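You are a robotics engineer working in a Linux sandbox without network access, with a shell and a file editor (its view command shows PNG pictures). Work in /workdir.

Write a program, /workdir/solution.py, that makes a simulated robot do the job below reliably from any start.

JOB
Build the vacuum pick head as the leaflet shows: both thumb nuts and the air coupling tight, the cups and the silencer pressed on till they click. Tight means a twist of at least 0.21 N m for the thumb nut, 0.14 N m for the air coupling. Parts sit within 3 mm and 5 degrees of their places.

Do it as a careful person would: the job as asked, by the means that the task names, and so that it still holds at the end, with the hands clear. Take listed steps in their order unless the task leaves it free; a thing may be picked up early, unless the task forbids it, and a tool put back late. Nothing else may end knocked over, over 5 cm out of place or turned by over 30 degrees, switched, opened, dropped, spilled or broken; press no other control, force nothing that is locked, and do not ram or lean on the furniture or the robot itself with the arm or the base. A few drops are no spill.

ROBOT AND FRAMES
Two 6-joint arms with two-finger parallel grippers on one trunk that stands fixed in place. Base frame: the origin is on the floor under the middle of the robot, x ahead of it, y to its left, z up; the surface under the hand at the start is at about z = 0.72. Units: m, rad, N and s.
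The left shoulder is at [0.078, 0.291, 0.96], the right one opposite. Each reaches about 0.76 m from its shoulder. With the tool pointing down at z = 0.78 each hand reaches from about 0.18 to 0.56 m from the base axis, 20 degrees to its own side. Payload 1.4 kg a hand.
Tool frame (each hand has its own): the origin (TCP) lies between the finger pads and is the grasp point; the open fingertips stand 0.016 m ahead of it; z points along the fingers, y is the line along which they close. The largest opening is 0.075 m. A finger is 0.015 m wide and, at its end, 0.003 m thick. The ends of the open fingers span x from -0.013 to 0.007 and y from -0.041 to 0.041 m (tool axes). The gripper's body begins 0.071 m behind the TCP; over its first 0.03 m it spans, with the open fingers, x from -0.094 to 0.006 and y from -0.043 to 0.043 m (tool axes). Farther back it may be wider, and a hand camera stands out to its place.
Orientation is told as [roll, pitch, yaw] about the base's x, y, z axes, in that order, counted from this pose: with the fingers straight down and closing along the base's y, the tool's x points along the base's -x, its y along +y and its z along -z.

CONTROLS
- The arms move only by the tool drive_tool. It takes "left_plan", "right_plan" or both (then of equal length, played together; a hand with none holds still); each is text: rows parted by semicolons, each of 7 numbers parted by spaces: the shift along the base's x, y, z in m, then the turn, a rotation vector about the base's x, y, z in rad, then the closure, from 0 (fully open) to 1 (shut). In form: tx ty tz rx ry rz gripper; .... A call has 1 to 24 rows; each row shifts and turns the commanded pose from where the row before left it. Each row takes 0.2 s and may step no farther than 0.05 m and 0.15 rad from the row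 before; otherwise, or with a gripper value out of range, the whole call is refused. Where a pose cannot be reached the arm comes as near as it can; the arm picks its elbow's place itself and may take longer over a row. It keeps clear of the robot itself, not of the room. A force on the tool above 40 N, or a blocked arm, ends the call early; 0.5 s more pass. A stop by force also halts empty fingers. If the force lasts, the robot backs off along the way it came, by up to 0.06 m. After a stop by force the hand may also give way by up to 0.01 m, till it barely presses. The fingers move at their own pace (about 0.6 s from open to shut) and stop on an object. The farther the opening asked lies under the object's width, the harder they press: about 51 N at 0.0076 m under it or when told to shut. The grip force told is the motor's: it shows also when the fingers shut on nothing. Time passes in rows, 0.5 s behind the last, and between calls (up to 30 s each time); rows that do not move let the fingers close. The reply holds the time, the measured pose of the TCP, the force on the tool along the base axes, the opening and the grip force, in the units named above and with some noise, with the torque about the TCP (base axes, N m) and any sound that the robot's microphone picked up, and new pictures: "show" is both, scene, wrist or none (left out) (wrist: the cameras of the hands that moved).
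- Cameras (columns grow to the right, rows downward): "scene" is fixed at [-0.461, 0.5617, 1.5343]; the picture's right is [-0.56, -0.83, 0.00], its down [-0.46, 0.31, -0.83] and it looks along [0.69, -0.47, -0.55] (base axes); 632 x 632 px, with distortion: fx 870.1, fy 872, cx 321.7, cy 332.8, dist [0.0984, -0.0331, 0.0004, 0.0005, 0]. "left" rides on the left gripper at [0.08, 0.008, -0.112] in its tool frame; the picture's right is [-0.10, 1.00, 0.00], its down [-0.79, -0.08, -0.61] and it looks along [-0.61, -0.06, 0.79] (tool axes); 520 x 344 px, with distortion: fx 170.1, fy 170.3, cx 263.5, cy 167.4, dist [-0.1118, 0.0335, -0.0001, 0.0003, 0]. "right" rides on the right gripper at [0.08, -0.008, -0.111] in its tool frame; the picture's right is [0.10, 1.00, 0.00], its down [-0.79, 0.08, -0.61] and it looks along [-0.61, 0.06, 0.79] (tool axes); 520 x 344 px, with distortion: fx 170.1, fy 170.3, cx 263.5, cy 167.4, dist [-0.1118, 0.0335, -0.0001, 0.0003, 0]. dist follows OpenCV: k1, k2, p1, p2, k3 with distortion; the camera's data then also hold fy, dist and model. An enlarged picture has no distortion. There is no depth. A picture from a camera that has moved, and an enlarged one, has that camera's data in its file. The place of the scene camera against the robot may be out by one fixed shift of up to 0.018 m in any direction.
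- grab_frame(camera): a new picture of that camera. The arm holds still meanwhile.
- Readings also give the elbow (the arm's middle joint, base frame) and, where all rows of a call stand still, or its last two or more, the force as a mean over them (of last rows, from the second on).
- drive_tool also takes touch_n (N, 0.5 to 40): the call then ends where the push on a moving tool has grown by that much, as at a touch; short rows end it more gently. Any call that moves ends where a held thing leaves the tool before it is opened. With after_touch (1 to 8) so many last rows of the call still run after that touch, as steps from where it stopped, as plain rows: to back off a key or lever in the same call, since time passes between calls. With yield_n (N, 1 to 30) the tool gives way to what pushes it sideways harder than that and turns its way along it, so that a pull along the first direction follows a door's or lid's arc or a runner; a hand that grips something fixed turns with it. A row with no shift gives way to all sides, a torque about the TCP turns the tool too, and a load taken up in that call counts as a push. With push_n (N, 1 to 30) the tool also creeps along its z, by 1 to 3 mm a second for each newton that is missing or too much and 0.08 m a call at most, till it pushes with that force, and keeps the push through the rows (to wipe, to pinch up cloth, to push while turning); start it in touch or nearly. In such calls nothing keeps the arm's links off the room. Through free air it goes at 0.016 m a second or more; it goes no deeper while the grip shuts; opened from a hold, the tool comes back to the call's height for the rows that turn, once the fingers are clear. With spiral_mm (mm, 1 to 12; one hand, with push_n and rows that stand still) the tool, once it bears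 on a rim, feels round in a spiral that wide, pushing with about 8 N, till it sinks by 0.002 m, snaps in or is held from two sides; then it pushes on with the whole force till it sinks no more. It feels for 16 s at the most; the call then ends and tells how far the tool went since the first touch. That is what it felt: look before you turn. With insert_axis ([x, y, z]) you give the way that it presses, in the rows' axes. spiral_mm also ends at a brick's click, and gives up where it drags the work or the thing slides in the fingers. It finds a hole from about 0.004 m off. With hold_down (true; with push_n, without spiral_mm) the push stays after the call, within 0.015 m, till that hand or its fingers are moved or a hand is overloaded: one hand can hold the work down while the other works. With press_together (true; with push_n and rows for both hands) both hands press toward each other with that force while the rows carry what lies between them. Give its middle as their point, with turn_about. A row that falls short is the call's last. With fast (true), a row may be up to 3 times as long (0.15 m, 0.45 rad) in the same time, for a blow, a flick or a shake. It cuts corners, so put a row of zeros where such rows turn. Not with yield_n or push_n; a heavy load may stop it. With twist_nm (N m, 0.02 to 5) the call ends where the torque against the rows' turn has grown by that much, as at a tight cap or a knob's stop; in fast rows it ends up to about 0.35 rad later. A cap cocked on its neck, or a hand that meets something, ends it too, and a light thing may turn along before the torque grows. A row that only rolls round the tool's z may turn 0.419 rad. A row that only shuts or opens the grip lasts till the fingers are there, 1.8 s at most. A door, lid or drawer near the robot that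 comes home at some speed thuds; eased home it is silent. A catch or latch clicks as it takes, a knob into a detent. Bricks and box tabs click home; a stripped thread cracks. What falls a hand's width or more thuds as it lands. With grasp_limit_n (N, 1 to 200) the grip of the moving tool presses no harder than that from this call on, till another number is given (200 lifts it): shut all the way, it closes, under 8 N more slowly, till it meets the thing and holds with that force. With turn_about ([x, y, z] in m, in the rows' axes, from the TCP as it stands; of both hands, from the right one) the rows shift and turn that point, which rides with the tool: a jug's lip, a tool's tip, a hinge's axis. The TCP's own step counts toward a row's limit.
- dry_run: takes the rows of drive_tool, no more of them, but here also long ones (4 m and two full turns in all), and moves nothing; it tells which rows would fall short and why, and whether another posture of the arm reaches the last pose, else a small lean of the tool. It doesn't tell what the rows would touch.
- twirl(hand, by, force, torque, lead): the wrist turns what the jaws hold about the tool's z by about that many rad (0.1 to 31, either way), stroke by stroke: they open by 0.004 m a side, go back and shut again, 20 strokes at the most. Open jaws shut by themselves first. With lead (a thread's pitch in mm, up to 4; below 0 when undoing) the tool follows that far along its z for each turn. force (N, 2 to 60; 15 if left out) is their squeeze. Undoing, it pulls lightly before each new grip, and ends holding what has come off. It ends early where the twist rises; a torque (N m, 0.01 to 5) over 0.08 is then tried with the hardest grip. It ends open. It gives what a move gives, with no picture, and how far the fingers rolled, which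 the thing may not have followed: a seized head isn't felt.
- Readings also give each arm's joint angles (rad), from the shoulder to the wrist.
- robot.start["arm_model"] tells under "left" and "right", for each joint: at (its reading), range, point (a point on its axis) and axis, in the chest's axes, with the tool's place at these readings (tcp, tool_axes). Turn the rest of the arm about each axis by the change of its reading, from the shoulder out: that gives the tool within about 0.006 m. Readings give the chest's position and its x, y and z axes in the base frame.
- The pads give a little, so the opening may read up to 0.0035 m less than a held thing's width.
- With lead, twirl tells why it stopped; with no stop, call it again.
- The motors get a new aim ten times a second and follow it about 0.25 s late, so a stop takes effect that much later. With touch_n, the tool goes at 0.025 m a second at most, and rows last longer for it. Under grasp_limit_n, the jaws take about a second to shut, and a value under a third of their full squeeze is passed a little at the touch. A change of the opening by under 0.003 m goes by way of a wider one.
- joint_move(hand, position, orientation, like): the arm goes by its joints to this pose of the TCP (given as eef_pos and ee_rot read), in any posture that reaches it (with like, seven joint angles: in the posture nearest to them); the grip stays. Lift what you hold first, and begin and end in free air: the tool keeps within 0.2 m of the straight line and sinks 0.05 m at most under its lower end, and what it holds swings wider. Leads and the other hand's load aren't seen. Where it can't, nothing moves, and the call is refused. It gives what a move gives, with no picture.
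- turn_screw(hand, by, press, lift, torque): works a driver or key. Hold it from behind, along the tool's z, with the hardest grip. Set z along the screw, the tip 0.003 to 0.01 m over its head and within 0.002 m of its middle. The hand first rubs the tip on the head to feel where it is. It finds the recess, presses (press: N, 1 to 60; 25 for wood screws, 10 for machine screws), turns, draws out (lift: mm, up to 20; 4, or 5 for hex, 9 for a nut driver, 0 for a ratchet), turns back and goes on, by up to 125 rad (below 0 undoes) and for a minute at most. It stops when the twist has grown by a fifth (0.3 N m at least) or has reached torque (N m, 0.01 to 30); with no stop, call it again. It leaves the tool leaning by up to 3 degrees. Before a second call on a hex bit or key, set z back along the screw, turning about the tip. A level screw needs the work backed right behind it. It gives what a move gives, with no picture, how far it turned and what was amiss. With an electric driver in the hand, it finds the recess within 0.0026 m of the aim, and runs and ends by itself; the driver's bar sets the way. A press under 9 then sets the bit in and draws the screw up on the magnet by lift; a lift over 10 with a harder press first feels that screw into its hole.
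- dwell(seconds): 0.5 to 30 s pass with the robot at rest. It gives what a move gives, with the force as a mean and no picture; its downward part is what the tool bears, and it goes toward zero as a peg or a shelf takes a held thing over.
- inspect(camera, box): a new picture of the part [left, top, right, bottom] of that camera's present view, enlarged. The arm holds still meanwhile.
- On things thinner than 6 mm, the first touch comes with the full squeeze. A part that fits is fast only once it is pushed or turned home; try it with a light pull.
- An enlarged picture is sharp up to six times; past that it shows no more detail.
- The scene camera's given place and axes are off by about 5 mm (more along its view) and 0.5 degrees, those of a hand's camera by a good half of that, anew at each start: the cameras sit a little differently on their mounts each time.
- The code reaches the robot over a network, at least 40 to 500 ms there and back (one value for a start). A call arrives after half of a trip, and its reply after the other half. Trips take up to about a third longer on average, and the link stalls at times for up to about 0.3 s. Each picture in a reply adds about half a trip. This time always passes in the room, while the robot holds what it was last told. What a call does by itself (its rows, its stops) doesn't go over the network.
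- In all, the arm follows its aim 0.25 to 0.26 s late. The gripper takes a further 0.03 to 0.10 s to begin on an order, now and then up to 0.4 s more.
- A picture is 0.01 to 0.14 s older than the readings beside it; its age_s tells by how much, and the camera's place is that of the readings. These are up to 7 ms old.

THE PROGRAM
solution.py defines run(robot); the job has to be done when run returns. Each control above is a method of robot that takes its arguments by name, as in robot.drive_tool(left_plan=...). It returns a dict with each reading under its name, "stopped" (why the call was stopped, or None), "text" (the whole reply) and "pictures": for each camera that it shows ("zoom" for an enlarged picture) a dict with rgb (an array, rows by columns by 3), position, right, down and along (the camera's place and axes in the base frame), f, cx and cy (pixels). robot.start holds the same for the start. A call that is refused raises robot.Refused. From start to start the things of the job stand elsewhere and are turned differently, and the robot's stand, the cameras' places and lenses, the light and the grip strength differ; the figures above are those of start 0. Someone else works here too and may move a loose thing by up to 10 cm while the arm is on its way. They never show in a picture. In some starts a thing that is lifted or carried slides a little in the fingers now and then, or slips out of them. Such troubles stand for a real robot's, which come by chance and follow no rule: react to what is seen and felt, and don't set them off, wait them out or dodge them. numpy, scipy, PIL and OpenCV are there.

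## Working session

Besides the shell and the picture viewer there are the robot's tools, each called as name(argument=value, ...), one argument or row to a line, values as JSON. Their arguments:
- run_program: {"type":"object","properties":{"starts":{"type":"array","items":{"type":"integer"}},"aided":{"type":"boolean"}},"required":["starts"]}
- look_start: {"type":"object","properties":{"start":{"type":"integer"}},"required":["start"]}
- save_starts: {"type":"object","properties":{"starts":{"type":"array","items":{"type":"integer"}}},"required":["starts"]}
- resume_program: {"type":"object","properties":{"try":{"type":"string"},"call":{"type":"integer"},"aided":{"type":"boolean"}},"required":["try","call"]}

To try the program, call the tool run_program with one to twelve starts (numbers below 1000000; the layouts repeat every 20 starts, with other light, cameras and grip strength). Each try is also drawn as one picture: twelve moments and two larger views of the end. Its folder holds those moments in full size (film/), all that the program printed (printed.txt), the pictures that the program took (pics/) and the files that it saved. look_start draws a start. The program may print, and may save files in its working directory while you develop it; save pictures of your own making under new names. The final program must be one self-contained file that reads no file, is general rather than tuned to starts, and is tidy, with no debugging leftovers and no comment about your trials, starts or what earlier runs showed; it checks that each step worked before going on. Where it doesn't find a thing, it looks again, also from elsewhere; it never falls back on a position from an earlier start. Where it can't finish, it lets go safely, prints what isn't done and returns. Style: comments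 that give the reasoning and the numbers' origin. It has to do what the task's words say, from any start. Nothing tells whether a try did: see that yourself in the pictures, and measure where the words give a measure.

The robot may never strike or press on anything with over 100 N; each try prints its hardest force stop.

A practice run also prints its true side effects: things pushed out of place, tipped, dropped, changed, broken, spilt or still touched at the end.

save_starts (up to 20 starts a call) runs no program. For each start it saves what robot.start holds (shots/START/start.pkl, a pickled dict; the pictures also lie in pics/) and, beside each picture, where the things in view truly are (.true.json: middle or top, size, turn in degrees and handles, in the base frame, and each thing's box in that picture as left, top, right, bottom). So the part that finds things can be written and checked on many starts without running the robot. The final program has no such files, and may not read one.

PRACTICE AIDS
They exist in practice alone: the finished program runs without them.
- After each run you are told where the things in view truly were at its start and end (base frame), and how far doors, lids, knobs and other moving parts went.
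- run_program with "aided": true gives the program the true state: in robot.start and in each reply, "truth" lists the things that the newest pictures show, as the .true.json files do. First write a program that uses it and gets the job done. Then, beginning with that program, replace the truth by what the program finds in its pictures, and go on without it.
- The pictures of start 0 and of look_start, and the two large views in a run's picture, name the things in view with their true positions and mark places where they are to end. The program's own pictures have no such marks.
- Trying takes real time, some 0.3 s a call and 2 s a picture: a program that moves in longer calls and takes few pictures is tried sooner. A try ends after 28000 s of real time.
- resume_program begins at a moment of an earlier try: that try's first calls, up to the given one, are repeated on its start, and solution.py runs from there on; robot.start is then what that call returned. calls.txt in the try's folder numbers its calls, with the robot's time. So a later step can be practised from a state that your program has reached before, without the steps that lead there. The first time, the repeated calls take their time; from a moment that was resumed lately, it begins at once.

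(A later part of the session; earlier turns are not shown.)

```bash
cd /workdir; cat src/p40* src/p42*
```

```text
# ---------------------------------------------------------------- looking

class Thing:
    """A part with its frame: in the room if loose, on the manifold if fitted, on the tool if held."""

    def __init__(self, shape, frame):
        self.shape, self.frame = shape, frame
        # Until it is seen from near, a loose part is known to some millimetres, and rests on its floor.
        if shape is KEEPER:
            self.doubt = spread((4, 4, 1.5), (1, 1, 2))
        elif self.lies:
            self.doubt = spread_about(frame, flat_pose(*self.waist, heading(frame[:3, 2])), (5, 5, 3), (0.1, 8, 8))
        else:
            self.doubt = spread((5, 5, 1), (0.5, 0.5, 0.1))
        self.examined = False

    @property
    def stands(self):
        return self.frame[2, 2] > 0.9

    @property
    def lies(self):
        """Whether it stands neither on its foot nor on its head."""
        return abs(self.frame[2, 2]) <= 0.9

    @property
    def waist(self):
        return carry(self.frame, UP * self.shape.waist)

    @property
    def hull(self):
        return carry(self.frame, self.shape.hull)

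    @property
    def middle(self):
        return self.hull.mean(axis=0)

    def yaws(self):
        """The two yaws of the tool at which the fingers close across it; none if any yaw will do."""
        yaw = heading(-self.frame[:3, 0 if self.shape is KEEPER else 2])
        return [yaw, yaw + math.pi] if self.shape is KEEPER or self.lies else []

    def upended(self):
        """Its frame if its ends changed places."""
        return self.frame @ pose(UP * self.shape.length, DOWN)

    def suited(self, yaw):
        """Of the yaws that suit it, the nearest to this one."""
        return min(self.yaws() or [yaw], key=lambda other: abs(wrap(other - yaw)))


class Hand(Arm):
    """An arm with its camera."""

    def __init__(self, robot, side, belief):
        super().__init__(robot, side, belief)
        self.wide_view = robot.start["pictures"][side]
        self.eye = inv(self.linkage.forward(self.joints)[0]) @ camera_pose(self.wide_view)
        self.tint = table_tint(self.wide_view)
        self.held = None

    def box_round(self, points, smallest):
        """The part of the wide view that holds these points of the tool's frame."""
        whole = np.array(self.wide_view["rgb"].shape[1::-1])
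        pixels = np.clip(wide_pixels(self.wide_view, carry(inv(self.eye), points)), 0, whole)
        size = whole * np.clip((np.ptp(pixels, axis=0) / whole).max(), smallest, 1)
        corner = np.clip((pixels.min(axis=0) + pixels.max(axis=0) - size) / 2, 0, whole - size)
        return [int(v) for v in (*corner, *(corner + size))]

    def drive(self, path, opening=None, still=0, **options):
        try:
            return super().drive(path, opening, still, **options)
        finally:
            self.check_hold()

    def check_hold(self):
        if self.held and self.opening < self.held.shape.grip_radius:
            name, self.held = self.held.shape.name, None
            raise Missing(f"the {name} has slipped out of the {self.side} hand")

    def hold(self, shape, frame):
        """Notes a part's frame on the tool, turned about its own axis so that its y is the closing line."""
        spin = heading(frame[1, :2]) - math.pi / 2
        if shape is KEEPER:
            spin = math.pi * round(spin / math.pi)
        self.held = Thing(shape, frame @ flat_pose(0, 0, 0, spin))

    @property
    def load(self):
        """The held part's frame in the room."""
        return self.pose @ self.held.frame

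    def holding(self, frame):
        """The tool's pose that brings the held part to this frame."""
        return frame @ inv(self.held.frame)

    def clear_of_table(self, frame):
        """A frame for the held part, raised as far as the fingertips would reach into the table."""
        return shifted(frame, UP * max(0, TABLE - carry(self.holding(frame), TIPS)[:, 2].min()))

    def sink(self, frame, force=0):
        """Slowly takes the held part toward a frame that it may not get to, and adds that force downward."""
        joints = self.nearby(self.holding(frame)) + self.lead + self.effort(force, self.load[:3, 3])
        self.drive(self.between(self.command, joints, 2.5 * MM))

    def press(self, force):
        """Presses the held part down with that force, and takes all sideways strain off it."""
        self.drive(self.between(self.command, self.joints + self.effort(force, self.load[:3, 3]), 8 * MM), still=1)

    def picture(self, box):
        """That part of the view, enlarged, with the hand itself masked."""
        self.settle()
        self.check_hold()
        shot = Shot(self.call("inspect", camera=self.side, box=box)["pictures"]["zoom"], self.tint, self.camera)
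        for side in (-1, 1):
            for corners in (np.vstack([FINGER[:7], FINGER_ROOT[[0, 2]]]), np.vstack([FINGER[6:], FINGER_ROOT])):
                shot.hide(carry(self.pose, finger_points(corners, self.opening, side) * MM))
        body = [(x, y, z) for x in (-94, 8) for y in (-50, 50) for z in (-130, -64)]
        shot.hide(carry(self.pose, np.array(body) * MM))
        return shot

    def look(self, points, margin=0.0, zoom=6):
        """A picture of these points of the room, enlarged as far as they and the zoom allow."""
        points = np.reshape(points, (-1, 1, 3)) + margin * np.vstack([np.eye(3), -np.eye(3)])
        return self.picture(self.box_round(carry(inv(self.pose), points.reshape(-1, 3)), 1 / zoom))

    def face(self, point, swing, tilt, distance):
        """Brings the camera that far from a point, which then shows clear of the fingers. False if out of reach.

        swing turns the view away from the arm's own direction, tilt counts from the vertical.
        """
        yaw = self.bearing(point) + swing * DEG * self.sign
        for slant in np.arange(tilt, 62, 4) * DEG:
            axes = tool_axes(yaw, slant - 15 * DEG)
            target = pose(point + distance * leaning(yaw, slant)[:, 2] - axes @ self.eye[:3, 3], axes)
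            if self.slack_at(target) > 0.03:
                self.travel(target, opening=None if self.held else FULL_OPENING)
                return True
        return False

    @property
    def camera(self):
        return self.pose @ self.eye

    def calibrate_eye(self):
        """Finds the camera's true place on the hand from the outline of the dark fingers.

        Of pictures from several stations the brightest is kept at each pixel, so that nothing
        dark behind the fingers remains.
        """
        box = self.box_round(np.array([(0, -34, 25), (0, 34, 25), (6, -34, -30), (6, 34, -30)]) * MM, 0.3)
        pictures = []
        for x, y, z, yaw, lean in ((0.27, 0.3, 0.97, -12, 0), (0.33, 0.22, 0.98, -29, 6), (0.39, 0.12, 0.99, -12, 20)):
            station = pose((x, y * self.sign, z), tool_axes(yaw * DEG * self.sign, lean * DEG))
            self.move(station, opening=34 * MM, still=2)
            pictures.append(self.call("inspect", camera=self.side, box=box)["pictures"]["zoom"])
        brightest = np.max([picture["rgb"] for picture in pictures], axis=0)
        shot = Shot({**pictures[0], "rgb": brightest}, self.tint, self.camera)
        edges = finger_edges(self.opening)
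        model = lambda frame: unmasked(shot, frame, edges, shot.mask)
        fit = Fit(shot, inv(self.eye), spread(3, 0.3), model, (24, 16, 10, 6, 4, 3, 2, 2))
        SHOW("eye", shot, [fit], step_between(inv(self.eye), fit.frame) * U6, bad=fit.share < 0.6)  #DBG
        if fit.share < 0.5:
            raise Trouble(f"the {self.side} camera does not show its fingers")
        self.eye = inv(fit.frame)

    def sensitivity(self, thing):
        """How the pose of a thing in the camera's frame depends on the arm's unknowns."""
        errors = self.belief.mean[self.part]
        seen = inv(self.camera) @ thing
        effect = np.zeros((6, len(self.belief.mean)))
        for i, change in enumerate(np.eye(15) * 1e-5):
            camera = self.true_pose(self.joints, errors + change, self.play) @ self.eye
            effect[:, self.part.start + i] = step_between(seen, inv(camera) @ thing) / 1e-5
        return effect

    def track_manifold(self, shot, model, reaches, start=None):
        """Fits the manifold in a picture; the result is for take_in."""
        manifold = self.belief.manifold
        effect = self.sensitivity(manifold)
        effect[:2, 30:32] = manifold[:2, :2].T
        effect[5, 32] = 1
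        expected = effect @ self.belief.cov @ effect.T + spread(0.2, 0.1)
        guess = inv(self.camera) @ manifold
        fit = Fit(shot, guess, expected, model, reaches, start)
        fit.evidence = effect, expected, step_between(guess, fit.frame), fit.information
        return fit
# ---------------------------------------------------------------- finding things in views from many sides

CELL = 2 * MM
PLAN = np.stack(np.meshgrid(np.arange(0.16, 0.8, CELL), np.arange(-0.5, 0.5, CELL), [0.0], indexing="ij"), axis=-1)[:, :, 0]
TRAY_TOP = TABLE + 12 * MM
TRAY_SIZE = np.array([100, 50]) * MM  # half sizes


def ramp(value, zero, one):
    return np.clip((value - zero) / (one - zero), 0, 1)


def colours_of(shot):
    """How much each pixel has of each colour. The limits lie midway between the table's and the parts'."""
    hue = shot.channels / np.maximum(shot.channels[LIGHT], 0.15)
    beige = ramp(np.maximum(np.abs(hue[METAL]), np.abs(hue[BRASS])), 0.1, 0.05)
    light = shot.channels[LIGHT]
    if beige.mean() > 0.1:  # the camera sets its exposure anew for each picture
        light = light / np.median(light[beige > 0])
    brass, red, blue = ramp(hue[BRASS], 0.2, 0.45), ramp(hue[RED], 0.4, 0.8), ramp(hue[METAL], 0.5, 0.95)
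    metal = ramp(hue[METAL], 0.04, 0.11) * (1 - blue) * ramp(light, 0.5, 0.7)
    dark = ramp(light, 0.6, 0.45) * (1 - brass) * (1 - red) * (1 - blue)
    slope = np.hypot(*np.gradient(cv2.GaussianBlur(light, (0, 0), 1)))
    return np.float32([dark, metal, brass, red, blue, beige * ramp(light, 0.45, 0.6), ramp(slope, 0.02, 0.04)])


class Survey:
    """Pictures of the bench from many sides. A thing is where its colours agree in all of them."""

    def __init__(self, shots):
        self.shots = shots
        self.colours = [colours_of(shot) for shot in shots]

    def sample(self, index, colour, points):
        """That colour at points of the room in one picture, and whether they are in view there."""
        shot = self.shots[index]
        pixels = shot.pixels(carry(inv(shot.camera), points)).astype(np.float32)
        seen = cv2.remap(1 - shot.mask, pixels, None, cv2.INTER_NEAREST)
        return cv2.remap(self.colours[index][colour], pixels, None, cv2.INTER_LINEAR) * seen, seen

    def summed(self, colour, points):
        """The sums of both over all pictures."""
        return np.sum([self.sample(i, colour, points) for i in range(len(self.shots))], axis=0)

    def from_above(self, colour, height):
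        """For each cell of the plan, the share of the views in which it has that colour at that height."""
        values, seen = self.summed(colour, PLAN + np.multiply.outer(height, UP))
        return values / np.maximum(seen, 2)

    def plates(self, colour, height, half_size, count):
        """The frames of so many level rectangles of that colour, with their scores (up to 1)."""
        image = self.from_above(colour, height).astype(np.float32)
        half = int(norm(half_size) / CELL) + 6
        x, y = np.mgrid[-half:half + 1, -half:half + 1] * CELL
        scores, yaws = [], np.arange(0, 180, 2) * DEG
        for yaw in yaws:
            along, across = x * math.cos(yaw) + y * math.sin(yaw), y * math.cos(yaw) - x * math.sin(yaw)
            outside = np.maximum(np.abs(along) - half_size[0], np.abs(across) - half_size[1])
            inner, outer = (outside < 0) & (outside > -12 * MM), (outside > 0) & (outside < 10 * MM)
            scores.append(cv2.filter2D(image, -1, np.float32(inner / inner.sum() - outer / outer.sum())))
        best, scores = np.argmax(scores, axis=0), np.max(scores, axis=0)
        found = []
        for _ in range(count):
            cell = np.unravel_index(scores.argmax(), scores.shape)
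            found.append((scores[cell], flat_pose(*PLAN[cell][:2], height, yaws[best[cell]])))
            scores[norm(PLAN - PLAN[cell], axis=2) < 1.5 * half_size[0]] = 0
        return found

    def hide(self, points):
        """Marks the hull of these points as explained in all pictures."""
        for shot in self.shots:
            shot.hide(points, 2)

    def hide_walls(self, frame, corners, low, high):
        """The same for the rim of a plate (mm), and for those of its sides that face the camera."""
        for shot in self.shots:
            eye = (inv(frame) @ shot.camera)[:2, 3] / MM
            for a, b in zip(corners, np.roll(corners, -1, axis=0)):
                heights = high, low if np.linalg.det([eye - a, b - a]) > 0 else high - 1
                shot.hide(carry(frame, np.array([(*end, z) for end in (a, b) for z in heights]) * MM), 5)

    def agreement(self, shape, feet, axis):
        """For each guess at a part's foot: its colours within its outline, less those round it."""
        main = shape.paint[0][2]
        heights = [z for z, _, colour in shape.paint if colour == main]
        inside = [(z, r, angle, colour) for z, r, colour in shape.paint for angle in (-0.8, 0, 0.8)]
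        around = [(z, np.interp(z * MM, shape.heights, shape.radii) / MM + 4, angle, main)
                  for z in set(heights) for angle in (-1.57, 1.57)]
        around += [(z, r, angle, main) for angle in (-0.4, 0, 0.4) for z, r in (
            (shape.length / MM + 3, -shape.radii[-2:].max() / MM - 3), (min(heights) - 7, shape.radius / MM + 3))]
        z, r, angle, colours = np.array(inside + around).T
        weights = np.r_[np.full(len(inside), 1 / len(inside)), np.full(len(around), -1 / len(around))]
        spots = np.c_[z, r * np.cos(angle), r * np.sin(angle)] * MM
        total, views = np.zeros(len(feet)), np.zeros(len(feet))
        for i, shot in enumerate(self.shots):
            pixels = shot.pixels(carry(inv(shot.camera), feet + axis * shape.waist))
            shown = np.flatnonzero(((pixels > 0) & (pixels < shot.mask.shape[::-1])).all(axis=1))
            if not len(shown):
                continue
            side = unit(np.cross(axis, shot.camera[:3, 3] - feet[shown]))
            points = feet[shown, None] + spots[:, :1] * axis + spots[:, 1:] @ np.stack([np.cross(side, axis), side], axis=1)
            score, seen = 0, 0
            for colour in set(colours):
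                these = colours == colour
                values, in_view = self.sample(i, int(colour), points[:, these])
                score += values @ weights[these]
                seen += in_view @ np.maximum(weights[these], 0)
            total[shown] += np.where(seen > 0.6, score / np.maximum(seen, 0.6), 0)
            views[shown] += seen > 0.6
        return total / np.maximum(views + 0.3, min(2.5, len(self.shots)))

    def guesses(self, shape, floor, table):
        """The best feet and axes for a part, standing or lying, wherever its main colour shows."""
        middle, main = shape.paint[0][0] * MM, shape.paint[0][2]
        found = []
        for height, axes in ((middle, [UP]), (shape.radius, [toward(yaw * DEG) for yaw in range(0, 360, 15)])):
            image = self.from_above(main, floor + height)
            blob = cv2.blur(image, (5, 5)) - cv2.blur(image, (21, 21))
            cells = (blob > 0.12) & (cv2.dilate(image, np.ones((5, 5))) > 0.55) & table
            if not cells.any():
                continue
            spots = (PLAN[cells] + UP * (floor[cells, None] + height))[:30000]
            scores = np.array([self.agreement(shape, spots - axis * middle, axis) for axis in axes])
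            best, scores = scores.argmax(axis=0), scores.max(axis=0)
            while scores.max() > 0.3:
                i = scores.argmax()
                found.append((shape, spots[i] - axes[best[i]] * middle, axes[best[i]]))
                scores[norm(spots - spots[i], axis=1) < 12 * MM] = 0
        return found

    def parts(self, wanted, floor, table):
        """The frames of the wanted parts (shape: count). Each find explains its pixels before the next."""
        wanted = dict(wanted)
        guesses = [guess for shape in wanted if wanted[shape] for guess in self.guesses(shape, floor, table)]
        found = []
        while guesses:
            scores = [self.agreement(shape, foot[None], axis)[0] for shape, foot, axis in guesses]
            if max(scores) < 0.35:
                break
            shape, foot, axis = guesses.pop(int(np.argmax(scores)))
            found.append(Thing(shape, axis_pose(foot, axis)))
            found[-1].score = max(scores)  #DBG
            self.hide(carry(found[-1].frame, shape.hull))
            wanted[shape] -= 1
            guesses = [guess for guess in guesses if wanted[guess[0]]]
        return found
```

```bash
cd /workdir; cat src/p45*
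```

```text
# ---------------------------------------------------------------- what stands where

PAD = np.array([-1, 0, 7]) * MM  # the spot between the fingers, near their tips, that takes a part's axis
TIPS = np.array([(-5.3, 0, 15.3), (6, 0, 15.5)]) * MM
# Margins of the opening over a part's width: where there is room, while swinging round it, and among others.
LOOSE_MARGIN, SWING_MARGIN, CLOSE_MARGIN = 14 * MM, 10 * MM, 8 * MM
MANIFOLD_BOXES = np.array([(0, 142, 20), (-46, 54, 26)]) * MM  # the bar and the block: middle's y, half sizes


def block(frame, length, width, rounding, top):
    """An obstacle that rises from the table: a rectangle with rounded rim, by its half sizes."""
    return frame[0, 3], frame[1, 3], heading(frame[:3, 0]), length, width, rounding, top


# The robot's own platform, measured in the scene camera's pictures, with the margin that the arms keep.
PLATFORM = block(pose(), 0.16, 0.43, 0.015, 0.88)


def blocks_of(shape, frame):
    if shape is KEEPER:
        return [block(frame, *KEEPER.half_size, 0, frame[2, 3] + KEEPER.length)]
    if frame[2, 2] > 0.9:
        return [block(frame, 0, 0, radius, frame[2, 3] + height) for height, radius in zip(shape.heights, shape.radii)
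                if radius > shape.radii[shape.heights > height].max(initial=0)]
    middle, length = carry(frame, UP * shape.length / 2), (shape.length - shape.radius) / 2 * norm(frame[:2, 2])
    return [block(flat_pose(*middle, heading(frame[:3, 2])), length, 0, shape.radius, carry(frame, shape.hull)[:, 2].max())]


def beside(points, blocks):
    """For each obstacle and point, how far the point lies outside it as seen from above; and the tops."""
    x, y, yaw, length, width, rounding, top = np.array(blocks).T[..., None]
    dx, dy = points[:, 0] - x, points[:, 1] - y
    along = np.abs(dx * np.cos(yaw) + dy * np.sin(yaw)) - length
    across = np.abs(dy * np.cos(yaw) - dx * np.sin(yaw)) - width
    outside = np.hypot(np.maximum(along, 0), np.maximum(across, 0)) + np.minimum(np.maximum(along, across), 0)
    return outside - rounding, top


def clearance(points, blocks):
    """The least distance of the points from the obstacles and the table."""
    outside, top = beside(points, blocks)
    return min(np.maximum(outside, points[:, 2] - top).min(), points[:, 2].min() - TABLE)


def in_sight(points, eye, blocks):
    """Which points the eye sees past the obstacles, whose places are known to about 2 mm."""
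    if not blocks:
        return np.ones(len(points), bool)
    lines = points + np.arange(2, 100, 5)[:, None, None] * MM * unit(eye - points)
    outside, top = beside(lines.reshape(-1, 3), blocks)
    return (np.maximum(outside, lines[..., 2].ravel() - top).min(axis=0).reshape(lines.shape[:2]) > -1.5 * MM).all(axis=0)


def on_plan(image, points):
    """The values of a map of the plan under these points."""
    cells = ((points - PLAN[0, 0])[..., :2] / CELL).round().astype(int)
    return image[tuple(np.moveaxis(np.clip(cells, 0, np.array(image.shape) - 1), -1, 0))]


def resting(shape, spot, axes):
    """The frame with these axes at which a part has its middle over a spot and touches the spot's height."""
    hull = shape.hull @ axes.T
    return pose(spot - (*hull.mean(axis=0)[:2], hull[:, 2].min()), axes)


def upward(tool):
    """The steepest way up on which the fingers keep their distance from what lies between them."""
    return unit(UP - tool[:3, 1] * tool[2, 1])


class Grip(NamedTuple):
    """A way to take a part. The margin is that of the opening.

    The waist counts only for a part that does not stand, and the roll is about a lying part's axis.
    """

    lean: float
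    margin: float = LOOSE_MARGIN
    waist: float = 0.0
    roll: float = 0.0

    def opening(self, shape):
        return 2 * shape.grip_radius + self.margin

    def pose(self, thing, yaw, floor=TABLE):
        """The tool's pose, with the fingertips as low as the part or its floor allow."""
        axes = turn(toward(yaw) * self.roll) @ tool_axes(yaw, self.lean)
        dip = -((TIPS - PAD) @ axes[2]).min() + abs(axes[2, 1]) * (self.opening(thing.shape) / 2 + 3 * MM)
        if thing.shape is KEEPER:
            # The farther the arm has to lean, the nearer to its own end it takes the plate.
            spot = thing.frame[:3, 3] + UP * (1 * MM + dip) - toward(yaw) * 2 * MM * self.lean / DEG
        elif thing.stands:
            # The middle of a short span is kept midway between the edges of the leaning pads.
            low, high = thing.shape.grip_span
            spot = carry(thing.frame, UP * (low + dip))
            spot -= toward(yaw) * math.tan(self.lean) * max(0, dip - (high - low) / 2)
        else:
            # The pads must reach 2 mm past its axis.
            spot, most = carry(thing.frame, UP * self.waist), -((TIPS - PAD) @ tool_axes(0, self.lean)[2]).min() - 2 * MM
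            spot += upward(pose(axes=axes)) * np.clip((floor + 1.5 * MM + dip - spot[2]) / math.cos(self.roll), 0, most)
        return pose(spot - axes @ PAD, axes)


class Bench:
    """The things of the job, as far as they have been seen."""

    def __init__(self, belief):
        self.belief = belief
        self.loose = []
        self.fitted = [Thing(STUD, pose((x * MM, 0, 0))) for x in STUDS]
        self.trays, self.keeper_rest = [], []  # their obstacles
        self.keeper_home = None  # the keeper as it first lay there
        self.walls = np.full(PLAN.shape[:2], TABLE)  # the height of all that does not belong to the job
        self.inland = np.zeros(PLAN.shape[:2])  # the distance from the rim of the usable table

    def placed(self, thing):
        """A fitted part as it stands in the room."""
        return Thing(thing.shape, self.belief.manifold @ thing.frame)

    def surroundings(self, without=None):
        """The obstacles apart from the manifold and what is fitted to it."""
        return [PLATFORM] + self.trays + self.keeper_rest + [
            one for thing in self.loose if thing is not without for one in blocks_of(thing.shape, thing.frame)]

    def body(self):
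        """The manifold's own obstacles."""
        manifold = self.belief.manifold
        return [block(manifold @ pose((0, y, 0)), *size, 0, manifold[2, 3]) for y, *size in MANIFOLD_BOXES]

    def blocks(self, without=None):
        return self.surroundings(without) + self.body() + [
            one for thing in self.fitted if thing is not without for one in blocks_of(thing.shape, self.placed(thing).frame)]

    def blocks_near(self, point, without=None):
        """The obstacles that may hide a part there."""
        blocks = self.blocks(without)
        return [one for one, outside in zip(blocks, beside(point[None], blocks)[0]) if outside < 0.1]

    def floor(self, points):
        """The height of the flat thing under each point."""
        outside, top = beside(points.reshape(-1, 3), [one for one in self.blocks() if not one[5]])
        return np.where(outside < 0, top, TABLE).max(axis=0).reshape(points.shape[:-1])

    def in_tray(self, thing):
        """Whether a part stands on a tray."""
        return thing.stands and beside(thing.waist[None], self.trays)[0].min() < 0

    def room(self, points, blocks):
        """The clearance of the points, also from what does not belong to the job."""
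        return min(clearance(points, blocks), (points[:, 2] - on_plan(self.walls, points)).min())

    def take_stock(self, survey, wanted):
        """Finds the trays, the usable table and the wanted loose parts in a survey."""
        self.trays = []
        for _, tray in survey.plates(DARK, TRAY_TOP, TRAY_SIZE, 2):
            # The left tray has sockets, the right one short pegs, at a pitch of 50 mm.
            radius, height = (10 * MM, 12 * MM) if tray[1, 3] > 0 else (3 * MM, 5 * MM)
            self.trays += [block(tray, *TRAY_SIZE, 0, TRAY_TOP)] + [
                block(tray @ pose((x * MM, y * MM, 0)), 0, 0, radius, TRAY_TOP + height)
                for x in (-75, -25, 25, 75) for y in (-25, 25)]
        if wanted[KEEPER]:
            finds = [survey.plates(RED, TABLE + top * MM, KEEPER.half_size, 1)[0] for top in (8, 24)]
            score, top = max(finds, key=lambda find: find[0])
            SAY("keeper", [round(float(f[0]), 2) for f in finds])  #DBG
            if score > 0.5:
                self.loose.append(Thing(KEEPER, shifted(top, -UP * KEEPER.length)))
                if not self.keeper_rest:  # a spine with two crossbars
                    self.keeper_home = Thing(KEEPER, self.loose[-1].frame)
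                    self.keeper_rest = [block(top, 95 * MM, 8 * MM, 0, TABLE + 16 * MM)] + [
                        block(top @ pose((x * MM, 0, 0)), 8 * MM, 26 * MM, 0, TABLE + 24 * MM) for x in (-95, 95)]

        floor = self.floor(PLAN)
        table = np.uint8((survey.from_above(BARE, TABLE) > 0.5) | (floor > TABLE))
        table = cv2.morphologyEx(table, cv2.MORPH_CLOSE, np.ones((25, 25)))  # over the small parts
        self.inland = cv2.distanceTransform(table, cv2.DIST_L2, 3) * CELL
        # What stands behind the table's front edge is taken to rise as steeply as the leaflet.
        foreign = np.uint8((table == 0) & (np.cumsum(table, axis=0) > 0))
        self.walls = TABLE + math.tan(65 * DEG) * cv2.distanceTransform(foreign, cv2.DIST_L2, 3) * CELL

        manifold = self.belief.manifold
        for thing in self.fitted:
            if thing.shape is KEEPER:
                survey.hide_walls(manifold, KEEPER.outline, 0, 12)
            else:
                survey.hide(carry(manifold, np.maximum(carry(thing.frame, thing.shape.hull), (-1, -1, 0))))
        turned = {shape: count for shape, count in wanted.items() if shape is not KEEPER}
        self.loose += survey.parts(turned, floor, table > 0)
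        if wanted[COUPLING] > sum(thing.shape is COUPLING for thing in self.loose):
            self.loose += [Thing(COUPLING, thing.upended()) for thing in survey.parts({UPENDED_COUPLING: 1}, floor, table > 0)]

    def clutter(self, survey):
        """Yields spots on and beside the manifold that show edges which it does not have, the plainest first.

        Colours do not find metal on metal, nor a part that is half hidden.
        """
        manifold, floor = self.belief.manifold, self.floor(PLAN)
        survey.hide_walls(manifold, np.array(MANIFOLD_OUTLINE), -MANIFOLD_HEIGHT / MM, 0)
        for point in np.vstack([MANIFOLD_EDGES, circle_edges((*EXHAUST, 0), 15, LIGHT, 0, 32)])[:, :3]:
            survey.hide(carry(manifold, point + 2 * MM * np.vstack([np.eye(3), -np.eye(3)])))
        points = PLAN + np.multiply.outer(floor + 10 * MM, UP)
        edgy, seen = (cv2.GaussianBlur(image, (0, 0), 3.5) for image in survey.summed(EDGY, points))
        near = beside(PLAN.reshape(-1, 3), self.body())[0].min(axis=0).reshape(floor.shape) < 25 * MM
        scores = near * edgy / (seen + 1)
        for _ in range(6):
            cell = np.unravel_index(scores.argmax(), scores.shape)
            SAY("clutter", scores[cell], points[cell])  #DBG
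            yield points[cell]
            scores[norm(PLAN - PLAN[cell], axis=2) < 25 * MM] = 0

    def stance(self, hand, pose_at, opening, without=None, yaws=(), least=0.03):
        """The best yaw for the tool, as (cost, yaw); the cost is infinite if there is none.

        pose_at(yaw) gives the tool's pose. Cheap is what leaves room round the hand, keeps the joints
        off their stops, also 45 mm higher up, and turns the wrist little.
        """
        blocks, points = self.blocks(without), hand_points(opening)
        bearing = hand.bearing(pose_at(0)[:3, 3])
        best = math.inf, None
        for yaw in sorted(yaws or bearing + np.arange(-100, 101, 10) * DEG, key=lambda yaw: abs(wrap(yaw - bearing))):
            cost = 0.3 * abs(wrap(yaw - bearing))
            if cost > best[0]:
                break
            target = pose_at(yaw)
            room = min(self.room(carry(target, points), blocks), self.room(hand.wrist(target), blocks) - WRIST_RADIUS)
            cost += 2 * max(0, 1 - room / (5 * MM)) ** 2
            if room < -1 * MM or cost > best[0]:
                continue
            slack = hand.slack_at(shifted(target, 45 * MM * UP))
            if slack > least:
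                slack = min(slack, hand.slack_at(target))
                cost += 4 * max(0, 0.15 - slack)
                if slack > least and cost < best[0]:
                    best = cost, yaw
        return best

    def gripping(self, hand, thing, grip, yaws=(), without=None):
        """The stance in which a hand takes that grip on a thing."""
        floor = self.floor(thing.waist)
        return self.stance(hand, lambda yaw: grip.pose(thing, yaw, floor), grip.opening(thing.shape),
                           without or thing, yaws or thing.yaws())

    def free_spots(self, room):
        """Places on the bare table, well within its rim, with that much room round them."""
        spots = PLAN[::10, ::10].reshape(-1, 3) + UP * TABLE
        return spots[(on_plan(self.inland, spots) > room + 0.02) & (beside(spots, self.blocks())[0].min(axis=0) > room)]

    def assembly_edges(self, shot, frame, without=None):
        """The edges of the manifold and the fitted parts that show if it lies at this frame."""
        eye, mask = inv(frame)[:3, 3], shot.mask
        covers = []
        for thing in self.fitted:
            covers.append(np.zeros_like(mask))
            points = carry(thing.frame, thing.shape.hull)
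            points[:, 2] = np.maximum(points[:, 2], 0)
            shot.cover(covers[-1], carry(frame, points))
        standing = sum(cover for cover, thing in zip(covers, self.fitted) if thing.shape is not KEEPER)
        rows = [unmasked(shot, frame, MANIFOLD_EDGES, mask + sum(covers))]
        for cover, thing in zip(covers, self.fitted):
            if thing is without or thing.shape is STUD:
                continue
            edges = moved_edges(thing.frame, thing.shape.edges(carry(inv(thing.frame), eye)))
            if thing.shape is KEEPER:
                rows.append(unmasked(shot, frame, edges, mask + standing)[::2])
            else:
                rows.append(unmasked(shot, frame, above(edges, self.deck(thing)), mask + standing - cover))
        return np.vstack(rows)

    def deck(self, thing):
        """The height on the manifold below which a fitted part is hidden."""
        covered = thing.frame[1, 3] > -20 * MM and any(other.shape is KEEPER for other in self.fitted)
        return 13 * MM if covered and thing.shape is not KEEPER else 1 * MM
```

```bash
cd /workdir; sed -n 1,300p src/p50*
```

```text
# ---------------------------------------------------------------- what a hand does with one part

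FULL_GRIP = 200  # as a limit on the grip force, this lifts the limit
# The search reaches (pixels) of a fit from a guess that is good to some millimetres, or to one.
WIDE, NARROW = (20, 14, 10, 7, 5, 3, 2, 2), (6, 4, 3, 2, 2)


class Place:
    """Where a part belongs on the manifold, in mm: its foot is first guided at entry and ends at seat."""

    def __init__(self, shape, x, y, entry, seat):
        self.shape, self.frame = shape, pose(np.array([x, y, seat]) * MM)
        self.depth = (entry - seat) * MM
        self.thing = None  # the part, once it is there
        self.done = False

    def __str__(self):
        return f"the {self.shape.name} at {self.frame[0, 3] / MM:+.0f} mm along the manifold"


def fit_part(shot, shape, guess, cov, reaches, start=None):
    """Fits a part in a picture. The guess, the start and the result's place are frames of the room."""
    def model(frame):
        edges = unmasked(shot, frame, shape.edges(inv(frame)[:3, 3]), shot.mask)
        return edges[in_sight(carry(shot.camera @ frame, edges[:, :3]), shot.camera[:3, 3], shot.obstacles)]

    seen = lambda frame: inv(shot.camera) @ frame
    fit = Fit(shot, seen(guess), cov, model, reaches, seen(guess if start is None else start))
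    fit.place = shot.camera @ fit.frame
    return fit


def best_fit(fits):
    return max(fits, key=lambda fit: fit.share)


def outline_scores(shot, thing, shifts):
    """How well a part's edges agree with the picture (up to 1) after each of these shifts.

    A step counts across an edge, and counts against it along the edge.
    """
    frame = inv(shot.camera) @ thing.frame
    edges = thing.shape.edges(inv(frame)[:3, 3])[::2]
    pixels, normals = edge_normals(shot, frame, edges)
    cell = 1.2 * MM * shot.focal / frame[2, 3]
    moves = shot.pixels(carry(inv(shot.camera), thing.frame[:3, 3] + shifts)) - shot.pixels(frame[:3, 3])
    cells, index = np.unique((moves / cell).round(), axis=0, return_inverse=True)
    value = lambda way: shot.sample(edges[:, 9], pixels + cell * (cells[:, None] + way))
    across, along = (np.nan_to_num(value(way) - value(-way)) for way in (normals, normals[:, ::-1] * (1, -1)))
    rises = np.where(edges[:, 10] == 0, np.abs(across), across * edges[:, 10]) - np.abs(along)
    return (np.clip(rises / 0.1, 0, 1).sum(axis=1) / (len(edges) + 20))[index.ravel()]


def sought(shot, thing, span=12):
    """The better of the fits that begin at a loose part's place, and where its outline agrees best within the span (mm)."""
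    shifts = np.mgrid[-span:span + 1:1.2, -span:span + 1:1.2, 0:1].reshape(3, -1).T * MM
    shift = shifts[(outline_scores(shot, thing, shifts) - 4 * norm(shifts, axis=1)).argmax()]
    cov = thing.doubt + spread(0.7, 0.3)  # from one posture to the next the arm's own place is in doubt too
    return best_fit([fit_part(shot, thing.shape, thing.frame, cov, WIDE, shifted(thing.frame, way)) for way in (0, shift)])


def tumbled(shots, shape, spot):
    """How a part stands or lies within 2 cm of a spot on its floor: (the share of its edges found, the part).

    Its outline is sought at many tilts and headings, and the best finds are fitted to all pictures in turn.
    """
    shifts = np.mgrid[-21:22:1.5, -21:22:1.5, -12:13:3].reshape(3, -1).T * MM
    starts = []
    for tilts, count in (([0], 1), ([180], 1), ([80, 100], 8), ([30, 60], 4), ([120, 150], 4)):
        finds = []
        for tilt, yaw in itertools.product(tilts, range(0, 360 if count > 1 else 1, 15)):
            guess = Thing(shape, resting(shape, spot, leaning(yaw * DEG, tilt * DEG)))
            scores = sum(outline_scores(shot, guess, shifts) for shot in shots)
            finds.append((scores.max(), Thing(shape, shifted(guess.frame, shifts[scores.argmax()]))))
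        starts += [thing for _, thing in sorted(finds, key=lambda find: -find[0])[:count]]
    results = []
    for thing in starts:
        thing.doubt = spread_about(thing.frame, pose(thing.waist), 3, 8)
        fits = []
        for shot in shots * 2:
            fits.append(sought(shot, thing, 6))
            if fits[-1].hits:
                thing.frame, thing.doubt = fits[-1].place, fits[-1].cov
        hits, sought_for = np.sum([(fit.hits, len(fit.edges)) for fit in fits[len(shots):]], axis=0)
        # A few edges are found anywhere. A part neither floats nor sinks into what it lies on,
        # and one with its middle in an obstacle is a part that is known already.
        room, middle = (clearance(points, shots[0].obstacles + [PLATFORM]) for points in (thing.hull, thing.middle[None]))
        results.append((hits / (sought_for + 40) - 30 * max(0, abs(room) - 7 * MM) - (middle < -2 * MM), thing))
    return max(results, key=lambda result: result[0])


class Crank:
    """Swings a hand about the axis of a part on its thread. at(yaw) gives the tool's pose.

    The camera's weight bends the soft wrist differently at each yaw, by up to 3 mm at the fingers.
    So the commands' lead is learnt with open jaws, in the middle of the stroke and at both ends.
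    """

    def __init__(self, hand, at, yaws):
        self.hand, self.at = hand, at
        self.stations = np.linspace(*yaws, 3)
        self.leads = np.tile(hand.lead, (3, 1))
        self.yaw = self.stations[1]
        for end in (2, 0):
            self.swing(self.stations[end], 0.12)
            self.leads[end] = hand.command - hand.joints

    def swing(self, last, step, **options):
        """Turns to that yaw in rows of that step (rad). Returns whether the twist has stopped it."""
        hand = self.hand
        lead = np.polyfit(self.stations, self.leads, 2)
        joints, path = hand.joints, [hand.command] if "opening" in options else []
        for yaw in np.linspace(self.yaw, last, int(abs(last - self.yaw) / step) + 2)[1:]:
            joints = hand.reach(self.at(yaw), joints)
            path.append(joints + np.polyval(lead, yaw))
        stopped = hand.drive(path, **options)
        self.yaw = last + gap(self.at(last), hand.pose)[5] * stopped
        return stopped

    def wind_back(self, opening):
        """Opens, and goes to the beginning of the stroke."""
        hand, target = self.hand, self.at(self.stations[0])
        self.swing(self.stations[0], 0.12, opening=opening)
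        hand.lead = self.leads[0] + 0.3 * (hand.command - hand.joints - self.leads[0])
        for _ in range(3):
            if norm(gap(hand.pose, target)[:3]) > 1.5 * MM:
                hand.correct(target)
        self.leads[0] = hand.lead

    def tighten(self, least):
        """Turns on in ever smaller steps. Returns whether the part got surely that tight before the stroke ended.

        The joint's own friction adds about 0.08 N m to the twist that is read, which also scatters by 0.04.
        So the fewer readings are taken together, the wider the margin. The manifold turns along at 0.55 N m.
        """
        twists = [0] * 40 + [self.hand.twist]
        while self.yaw > self.stations[2]:
            self.swing(self.yaw - np.interp(twists[-1], (0.12, 0.14, 0.24), (0.06, 0.03, 0.02)), 0.12, still=1)
            twists.append(self.hand.twist)
            SAY("tighten", self.hand.twist, (self.hand.command - self.hand.joints) * 1e3, TRUE(None, self.hand.pose))  #DBG
            if any(np.mean(twists[-count:]) > least + margin for count, margin in ((1, 0.25), (3, 0.16), (40, 0.09))):
                return True
        return False


class Fitter:
    """Works with one hand at a time, while the other one is parked."""

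    def __init__(self, robot):
        self.belief = Belief()
        self.bench = Bench(self.belief)
        self.hands = [Hand(robot, side, self.belief) for side in ("right", "left")]
        self.hand = self.hands[0]

    def use(self, hand):
        if hand is not self.hand:
            self.hand.park()
            self.hand = hand

    def nearer_hand(self, point):
        return min(self.hands, key=lambda hand: hand.distance(point))

    # ---- seeing

    def manifold_shot(self, margin, place=None):
        """A picture of the manifold, or of a place and the 13 cm of the bar next to it."""
        points = np.c_[MANIFOLD_OUTLINE, np.zeros(len(MANIFOLD_OUTLINE))] * MM
        if place and place.shape is not KEEPER:
            middle = np.clip(place.frame[0, 3] / MM, -75, 75)
            points = np.vstack([np.array([(middle + x, y, 0) for x in (-65, 65) for y in (-20, 20)]) * MM,
                                carry(place.frame, place.shape.hull + UP * place.depth)])
        shot = self.hand.look(carry(self.belief.manifold, points), margin, 4)
        if self.hand.held:
            shot.hide(carry(self.hand.load, self.hand.held.shape.hull), 5)
        return shot

    def search_manifold(self, shot, span, yaws, cell):
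        """The manifold's frame in the camera's, within that span and those yaws of where it is believed."""
        plane = inv(shot.camera) @ self.belief.manifold
        edges = self.bench.assembly_edges(shot, plane)
        if len(edges) < 50:
            return plane
        return search_plane(shot, plane, flattened(edges, inv(plane)[:3, 3]), span, yaws * DEG, cell)[1]

    def fit_manifold(self, shot, span=0.0, least=0.65, without=None):
        """Takes the manifold's place in a picture into the belief, if that least share of its edges is found."""
        start = inv(shot.camera) @ self.belief.manifold
        if span:
            start = self.search_manifold(shot, span, np.arange(-9, 10, 1.5), 1.5 * MM)
        edges = self.bench.assembly_edges(shot, start, without)
        fit = self.hand.track_manifold(shot, lambda frame: edges, (8, 5, 3, 2, 2), start)
        SHOW("man", shot, [fit], span, fit.evidence[2] * U6, bad=fit.share < 0.78)  #DBG
        if fit.share < least or fit.hits < 60:
            return False
        self.belief.update(*fit.evidence)
        shot.camera = self.hand.camera
        return True

    def follow_manifold(self, shot, without=None):
        """The same for a manifold that may have been pushed a little."""
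        if not self.fit_manifold(shot, without=without):
            self.belief.jostle_manifold(8, 3)
            if not self.fit_manifold(shot, 15 * MM, without=without):
                raise Missing("the manifold is not where it was")

    def see_load(self, cov=spread((0.5, 0.5, 0.3), 0.7)):
        """Finds how the part sits in the fingers, also after it has slid or swung between the pads."""
        hand, shape = self.hand, self.hand.held.shape
        shot = hand.look(carry(hand.load, shape.hull), 12 * MM)
        fit = fit_part(shot, shape, hand.load, cov, (10,) + NARROW)
        if fit.share < 0.75:
            slid = spread_about(hand.held.frame, pose(PAD), (4, 0.3, 4), (0.5, 10, 0.5))
            other = best_fit([
                fit_part(shot, shape, hand.load, slid, WIDE, hand.pose @ swing @ hand.held.frame @ pose(UP * slide * MM))
                for swing in (pose(PAD, turn((0, angle * DEG, 0))) @ pose(-PAD) for angle in (0, -12, 12))
                for slide in (0, -5, -10)])
            if other.share > fit.share + 0.12:  # the freer fit always finds a little more
                fit = other
        SHOW("load", shot, [fit], shape.name, step_between(hand.load, fit.place) * U6, bad=fit.share < 0.75)  #DBG
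        if fit.share < 0.5:
            raise Trouble(f"the {shape.name} is not seen properly in the {hand.side} hand")
        hand.hold(shape, inv(hand.pose) @ fit.place)

    def locate(self, thing):
        """Finds a loose part within 12 mm of its place. False if it had to be examined, which may change the plan."""
        shot = self.hand.look(thing.hull, 14 * MM, 5)
        shot.obstacles = self.bench.blocks_near(thing.waist, thing)
        fit = sought(shot, thing)
        SHOW("part", shot, [fit], thing.shape.name, gap(thing.frame, fit.place) * U6, bad=fit.share < 0.7 or not thing.stands)  #DBG
        if thing.shape is not KEEPER and not thing.examined:
            SAY("   upended", sought(shot, Thing(thing.shape, thing.upended())).share)  #DBG
            if fit.share < max(0.65, sought(shot, Thing(thing.shape, thing.upended())).share):
                self.bench.loose.remove(thing)
                self.examine(thing.middle, [thing.shape])
                return False
        if fit.share < 0.5:
            raise Missing(f"a {thing.shape.name} is not where it was")
        thing.frame, thing.doubt = fit.place, fit.cov
        return True

    def examine(self, point, shapes):
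        """Looks at a point from three sides. If a part of one of these shapes is there, it counts as loose."""
        self.use(self.nearer_hand(point))
        shots = [self.hand.look(point, 48 * MM, 5) for swing in (-70, 0, 70) if self.hand.face(point, swing, 20, 0.23)]
        if not shots:
            return
        for shot in shots:
            shot.obstacles = self.bench.blocks_near(point)
        spot = np.r_[point[:2], self.bench.floor(point)]
        share, found = max((tumbled(shots, shape, spot) for shape in shapes), key=lambda result: result[0])
        for shot in shots: SHOW("lying", shot, [sought(shot, found, 6)], found.shape.name, share, found.waist, found.frame[:3, 2], [s.name for s in shapes], bad=True)  #DBG
        if share > 0.55:  # parts come to 0.65 or more, other things to about 0.45
            found.examined = True
            self.bench.loose.append(found)

    def height_over_seat(self, place):
        """How far a part stands over its seat, as the hand's camera now sees it."""
        self.belief.jostle_manifold(0.5, 0.2)
        shot = self.manifold_shot(5 * MM, place)
        self.follow_manifold(shot, place.thing)
        seat, eye = self.belief.manifold @ place.frame, shot.camera[:3, 3]
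        for other in map(self.bench.placed, self.bench.fitted):
            if place.shape is KEEPER and other.shape is not KEEPER or (
                    other.shape is not KEEPER and norm((other.waist - eye)[:2]) < norm((seat[:3, 3] - eye)[:2]) - 10 * MM):
                shot.hide(other.hull[other.hull[:, 2] > self.belief.manifold[2, 3]])
        deck = self.bench.deck(place) - place.frame[2, 3]
        model = lambda frame: unmasked(shot, frame, above(place.shape.edges(inv(frame)[:3, 3]), deck), shot.mask)
        guess = inv(shot.camera) @ seat
        fit = best_fit([Fit(shot, guess, spread((0.3, 0.3, 10), (1, 1, 0.3)), model, (10,) + NARROW, guess @ pose(UP * height))
                        for height in np.arange(0, place.depth + 2 * MM, 3 * MM)])
        SHOW("seat", shot, [fit], place.shape.name, step_between(guess, fit.frame) * U6, bad=fit.share < 0.7)  #DBG
        if fit.share < 0.5:
            raise Missing(f"{place} is not seen there")
        return step_between(guess, fit.frame)[2]

    # ---- taking and letting go

    def hover(self, thing, target, grip):
        """Goes to where the open fingertips are 14 mm over a part. Returns the way back from the gripping pose."""
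        rise = thing.hull[:, 2].max() - carry(target, TIPS)[:, 2].min() + 14 * MM
        rise = rise / math.cos(grip.roll) + math.tan(abs(grip.roll)) * grip.opening(thing.shape) / 2
        self.hand.travel(shifted(target, upward(target) * rise), opening=grip.opening(thing.shape))
        return rise

    def come_down(self, target, rise):
        self.hand.line_up(shifted(target, upward(target) * (rise - 8 * MM)), 2.5 * MM)
        self.hand.correct(shifted(target, upward(target) * 6 * MM), stride=12 * MM)
        self.hand.line_up(target, 1.5 * MM, stride=4 * MM)

    def pick(self, thing, grip, yaw):
        """Takes a part, unless it proves to lie otherwise than was thought."""
        hand, shape = self.hand, thing.shape
        floor = self.bench.floor(thing.waist)
        rise = self.hover(thing, grip.pose(thing, yaw, floor), grip)
        if not self.locate(thing):
            return
        target = grip.pose(thing, thing.suited(yaw), floor)
        self.come_down(target, rise)
        SAY("grip", gap(hand.pose, target)[:3] * 1e3)  #DBG
        hand.grip(0, grasp_limit_n=FULL_GRIP)
```

```bash
cd /workdir; sed -n 301,480p src/p50*
```

```text
        self.bench.loose.remove(thing)
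        frame = inv(hand.pose) @ thing.frame
        frame[:3, 3] -= carry(frame, UP * grip.waist) * (0, 1, 0)  # the jaws have centred it
        hand.hold(shape, frame)
        hand.correct(shifted(hand.pose, UP * 25 * MM), stride=8 * MM)
        hand.move(hand.eased(shifted(hand.pose, UP * 45 * MM)))
        self.see_load(spread((0.7, 0.7, 0.5), 1.5))

    def let_go(self, top, opening):
        """Opens without sideways strain and rises till the fingertips are 15 mm over that height."""
        hand = self.hand
        hand.relax(1)  # a slack arm may float up by 2 mm, and take the part along
        hand.held = None
        hand.grip(opening)
        rise = top + 15 * MM - carry(hand.pose, TIPS)[:, 2].min()
        if rise > 0:
            hand.move(hand.eased(shifted(hand.pose, UP * rise)), stride=12 * MM)

    def set_down(self, frame):
        """Puts the held part on the table at this frame."""
        hand, shape = self.hand, self.hand.held.shape
        at = lambda height: hand.holding(shifted(frame, UP * height * MM))
        hand.travel(at(20))
        self.see_load()
        for height in (10, 4, -2):
            hand.correct(at(height), stride=4 * MM)
        hand.press(2)
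        thing = Thing(shape, hand.load)
        SAY("set down", gap(frame, hand.load) * U6)  #DBG
        self.let_go(thing.hull[:, 2].max(), 2 * shape.radius + LOOSE_MARGIN)
        # It comes to rest on its foot, its side or its head, whichever is nearest.
        tilt = round(tilt_of(thing.frame) / (90 * DEG)) * 90 * DEG
        spot = np.r_[thing.middle[:2], carry(frame, shape.hull)[:, 2].min()]
        self.bench.loose.append(Thing(shape, resting(shape, spot, leaning(heading(thing.frame[:3, 1]) - 90 * DEG, tilt))))

    # ---- fitting

    def occupy(self, place, height):
        """Notes that a part is in its place, that high over its seat."""
        place.thing = Thing(place.shape, place.frame @ pose(UP * height))
        self.bench.fitted.append(place.thing)

    def insert(self, place, yaw):
        """Brings the held part to its place, and lets go of it when it is in as far as it goes without turning."""
        hand, shape = self.hand, place.shape

        def entry(height=0):
            seat = Thing(shape, self.belief.manifold @ place.frame)
            return flat_pose(*(seat.frame[:3, 3] + UP * (place.depth + height * MM)), seat.suited(yaw))

        lift = 8 if shape is KEEPER else 0  # the stems' barbs stand that much over the shoulders that guide it
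        hand.travel(hand.holding(entry(18 + lift)))
        for _ in range(3):
            self.see_load()
            self.follow_manifold(self.manifold_shot(5 * MM, place))
            far = norm(gap(hand.load, entry())[:2]) > 8 * MM
            hand.line_up(hand.holding(entry((18 if far else 10) + lift)), 2 * MM)
            if not far:
                break
        hand.heard = ""
        hand.correct(hand.holding(entry(5 + lift)), stride=4 * MM)
        if shape is COUPLING:
            self.feel_in(self.feel_rim(entry()), 1.7 * MM)
        else:
            self.feel_in(entry(), {NUT: 2.2, KEEPER: 5}.get(shape, 3.2) * MM)
        if shape not in TIGHT:
            self.push_home(place, shifted(entry(), -UP * place.depth))
        self.occupy(place, place.depth - 3 * MM if shape in TIGHT else 0)
        self.let_go(self.bench.placed(place.thing).hull[:, 2].max() + lift * 3 * MM, 2 * shape.grip_radius + CLOSE_MARGIN)

    def feel_rim(self, entry):
        """The entry at the height at which the held part stands on the manifold's block, 12 mm beside its hole.

        A thread lets a part in by only 3.4 mm, and the pictures tell that height to no better than 2 mm.
        """
        hand, beside_hole = self.hand, shifted(entry, self.belief.manifold[:3, 0] * 12 * MM)
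        hand.correct(hand.holding(shifted(beside_hole, UP * 3 * MM)))
        hand.sink(shifted(beside_hole, -UP * 3.5 * MM))
        hand.press(3)
        SAY("rim", gap(entry, hand.load) * U6)  #DBG
        # The error is partly one of distance from the camera, so about half of it shows sideways too.
        sight = unit((entry - hand.camera)[:3, 3] * (1, 1, 0))
        return shifted(entry, gap(entry, hand.load)[2] * (UP - 0.45 * sight))

    def feel_in(self, entry, depth):
        """Lowers the held part until it is that deep under the entry.

        The holes forgive about 1 mm, and are seen to about as much. Where the part stays on the rim,
        the hole is not; it is then lifted and tried where the hole now most likely is.
        """
        spots = np.moveaxis(np.mgrid[-20:21, -20:21, 0:1][..., 0], 0, 2) * 0.25 * MM
        chance = np.exp(-0.5 * (norm(spots, axis=2) / (1.4 * MM)) ** 2)
        for _ in range(12):
            aim = shifted(entry, spots.reshape(-1, 3)[cv2.GaussianBlur(chance, (0, 0), 3).argmax()])
            self.hand.line_up(self.hand.holding(shifted(aim, UP * 2.5 * MM)), 1.2 * MM, stride=4 * MM)
            trace = [gap(entry, aim) * U6, gap(entry, self.hand.load) * U6]  #DBG
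            for rest in self.nudges(aim, depth):
                trace.append(gap(entry, rest) * U6)  #DBG
                way = gap(entry, rest)[:3]
                if -way[2] > depth:
                    SAY("in", _, " ".join("(%.1f %.1f %.1f|%.1f)" % tuple(w[[0, 1, 2, 5]]) for w in trace))  #DBG
                    return
                chance *= 1 - 0.5 * np.exp(-(norm((spots - way)[..., :2], axis=2) / MM) ** 4)
            SAY("not in", " ".join("(%.1f %.1f %.1f|%.1f)" % tuple(w[[0, 1, 2, 5]]) for w in trace))  #DBG
        raise Trouble(f"the {self.hand.held.shape.name} does not go in")

    def nudges(self, aim, depth):
        """Sets the held part down with about 4 N, and yields its frame after that and after each nudge.

        Friction holds it off the aim, so the command is moved farther and farther until it slides there.
        """
        hand, offset, spin = self.hand, np.zeros(3), 0
        for count in range(4):
            hand.sink(pose(aim[:3, 3] + offset - UP * (depth + 1.5 * MM), turn(UP * spin) @ aim[:3, :3]), min(count, 2))
            if count and 1.2 * MM < gap(hand.load, aim)[2] < depth:
                hand.press(2 + 2 * count)  # it may be in already, and only rub on the wall
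                hand.press(3)  # the hand bends by up to 0.3 mm for each newton, which would pass for depth
            yield hand.load
            miss = gap(hand.load, aim)
            way = miss[:3] * (1, 1, 0)
            offset += unit(way) * np.clip(1.3 * norm(way), 1.2 * MM, 3 * MM)  # more would drag the manifold along
            spin += miss[5]

    def push_home(self, place, seat):
        """Pushes ever harder until the part is down, and has clicked if it is one that clicks."""
        hand = self.hand
        hand.correct(hand.holding(shifted(seat, -UP * 3 * MM)), stride=5 * MM)
        for force in (4, 8, 14, 22):
            hand.press(force)
            SAY("pressed", force, gap(seat, hand.load) * U6, hand.heard)  #DBG
            if "snap" in hand.heard if place.shape in CLICKING else gap(seat, hand.load)[2] < 2 * MM:
                return
        if gap(seat, hand.load)[2] > place.depth / 2:
            raise Trouble(f"{place} does not go home")

    def screw(self, place, grip, yaws):
        """Runs a part down its thread in strokes from the first of the yaws to the last, and tightens it."""
        hand, shape, thing = self.hand, place.shape, place.thing
        stroke = PITCH * (yaws[0] - yaws[1]) / (2 * math.pi)
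        at = lambda yaw: grip.pose(self.bench.placed(thing), yaw)
        rise = self.hover(self.bench.placed(thing), at(np.mean(yaws)), grip)
        height = self.height_over_seat(place)
        thing.frame = place.frame @ pose(UP * height)
        self.come_down(at(np.mean(yaws)), rise)
        crank, snug = Crank(hand, at, yaws), False
        while height > -2.5 * MM:  # the fingers lose up to a tenth of a stroke
            crank.wind_back(grip.opening(shape))
            SAY("stroke", height * 1e3, gap(at(yaws[0]), hand.pose) * U6, TRUE(shape, hand.pose))  #DBG
            hand.grip(0, grasp_limit_n=FULL_GRIP)
            if hand.opening < 1.6 * shape.grip_radius:
                raise Missing(f"{place} is not between the fingers")
            # The stop on the twist comes late, so the strokes that may meet the seat are slow.
            snug = snug or crank.swing(yaws[1], 0.12 if height > stroke + 0.5 * MM else 0.06, twist_nm=0.1)
            SAY("   end", snug, hand.twist, (crank.yaw - yaws[1]) / DEG, gap(at(crank.yaw), hand.pose) * U6, TRUE(shape, hand.pose))  #DBG
            if snug or hand.twist > 0.15:
                if crank.tighten(TIGHT[shape]):
                    thing.frame = place.frame
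                    return self.let_go(self.bench.placed(thing).hull[:, 2].max(), grip.opening(shape))
                snug = hand.twist > 0.12
            height -= stroke
            thing.frame = place.frame @ pose(UP * max(height, 0))
        raise Trouble(f"{place} does not get tight")

    def pull(self, stud, grip, yaw, way):
        """Drags the manifold by one of its studs."""
        hand = self.hand
        rise = self.hover(self.bench.placed(stud), grip.pose(self.bench.placed(stud), yaw), grip)
        self.follow_manifold(self.manifold_shot(5 * MM))
        target = grip.pose(self.bench.placed(stud), yaw)
        self.come_down(target, rise)
        hand.grip(0, grasp_limit_n=FULL_GRIP)
        # The soft arm trails by about 12 mm under the manifold's friction.
        hand.drive(np.array(hand.route([shifted(target, way + unit(way) * 12 * MM)], 6 * MM)) + hand.lead, still=1)
        # The bar turns about a point near its other stud.
        along, across, _ = gap(target, hand.pose)[:3] @ self.belief.manifold[:3, :3]
        self.belief.place_manifold(self.belief.manifold @ flat_pose(along, 0.45 * across, 0, 0.55 * across / stud.frame[0, 3]), 8, 3)
        SAY("pulled", way * 1e3, gap(target, hand.pose) * U6)  #DBG
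        self.let_go(self.bench.placed(stud).hull[:, 2].max(), grip.opening(STUD))
        self.follow_manifold(self.manifold_shot(15 * MM))
```

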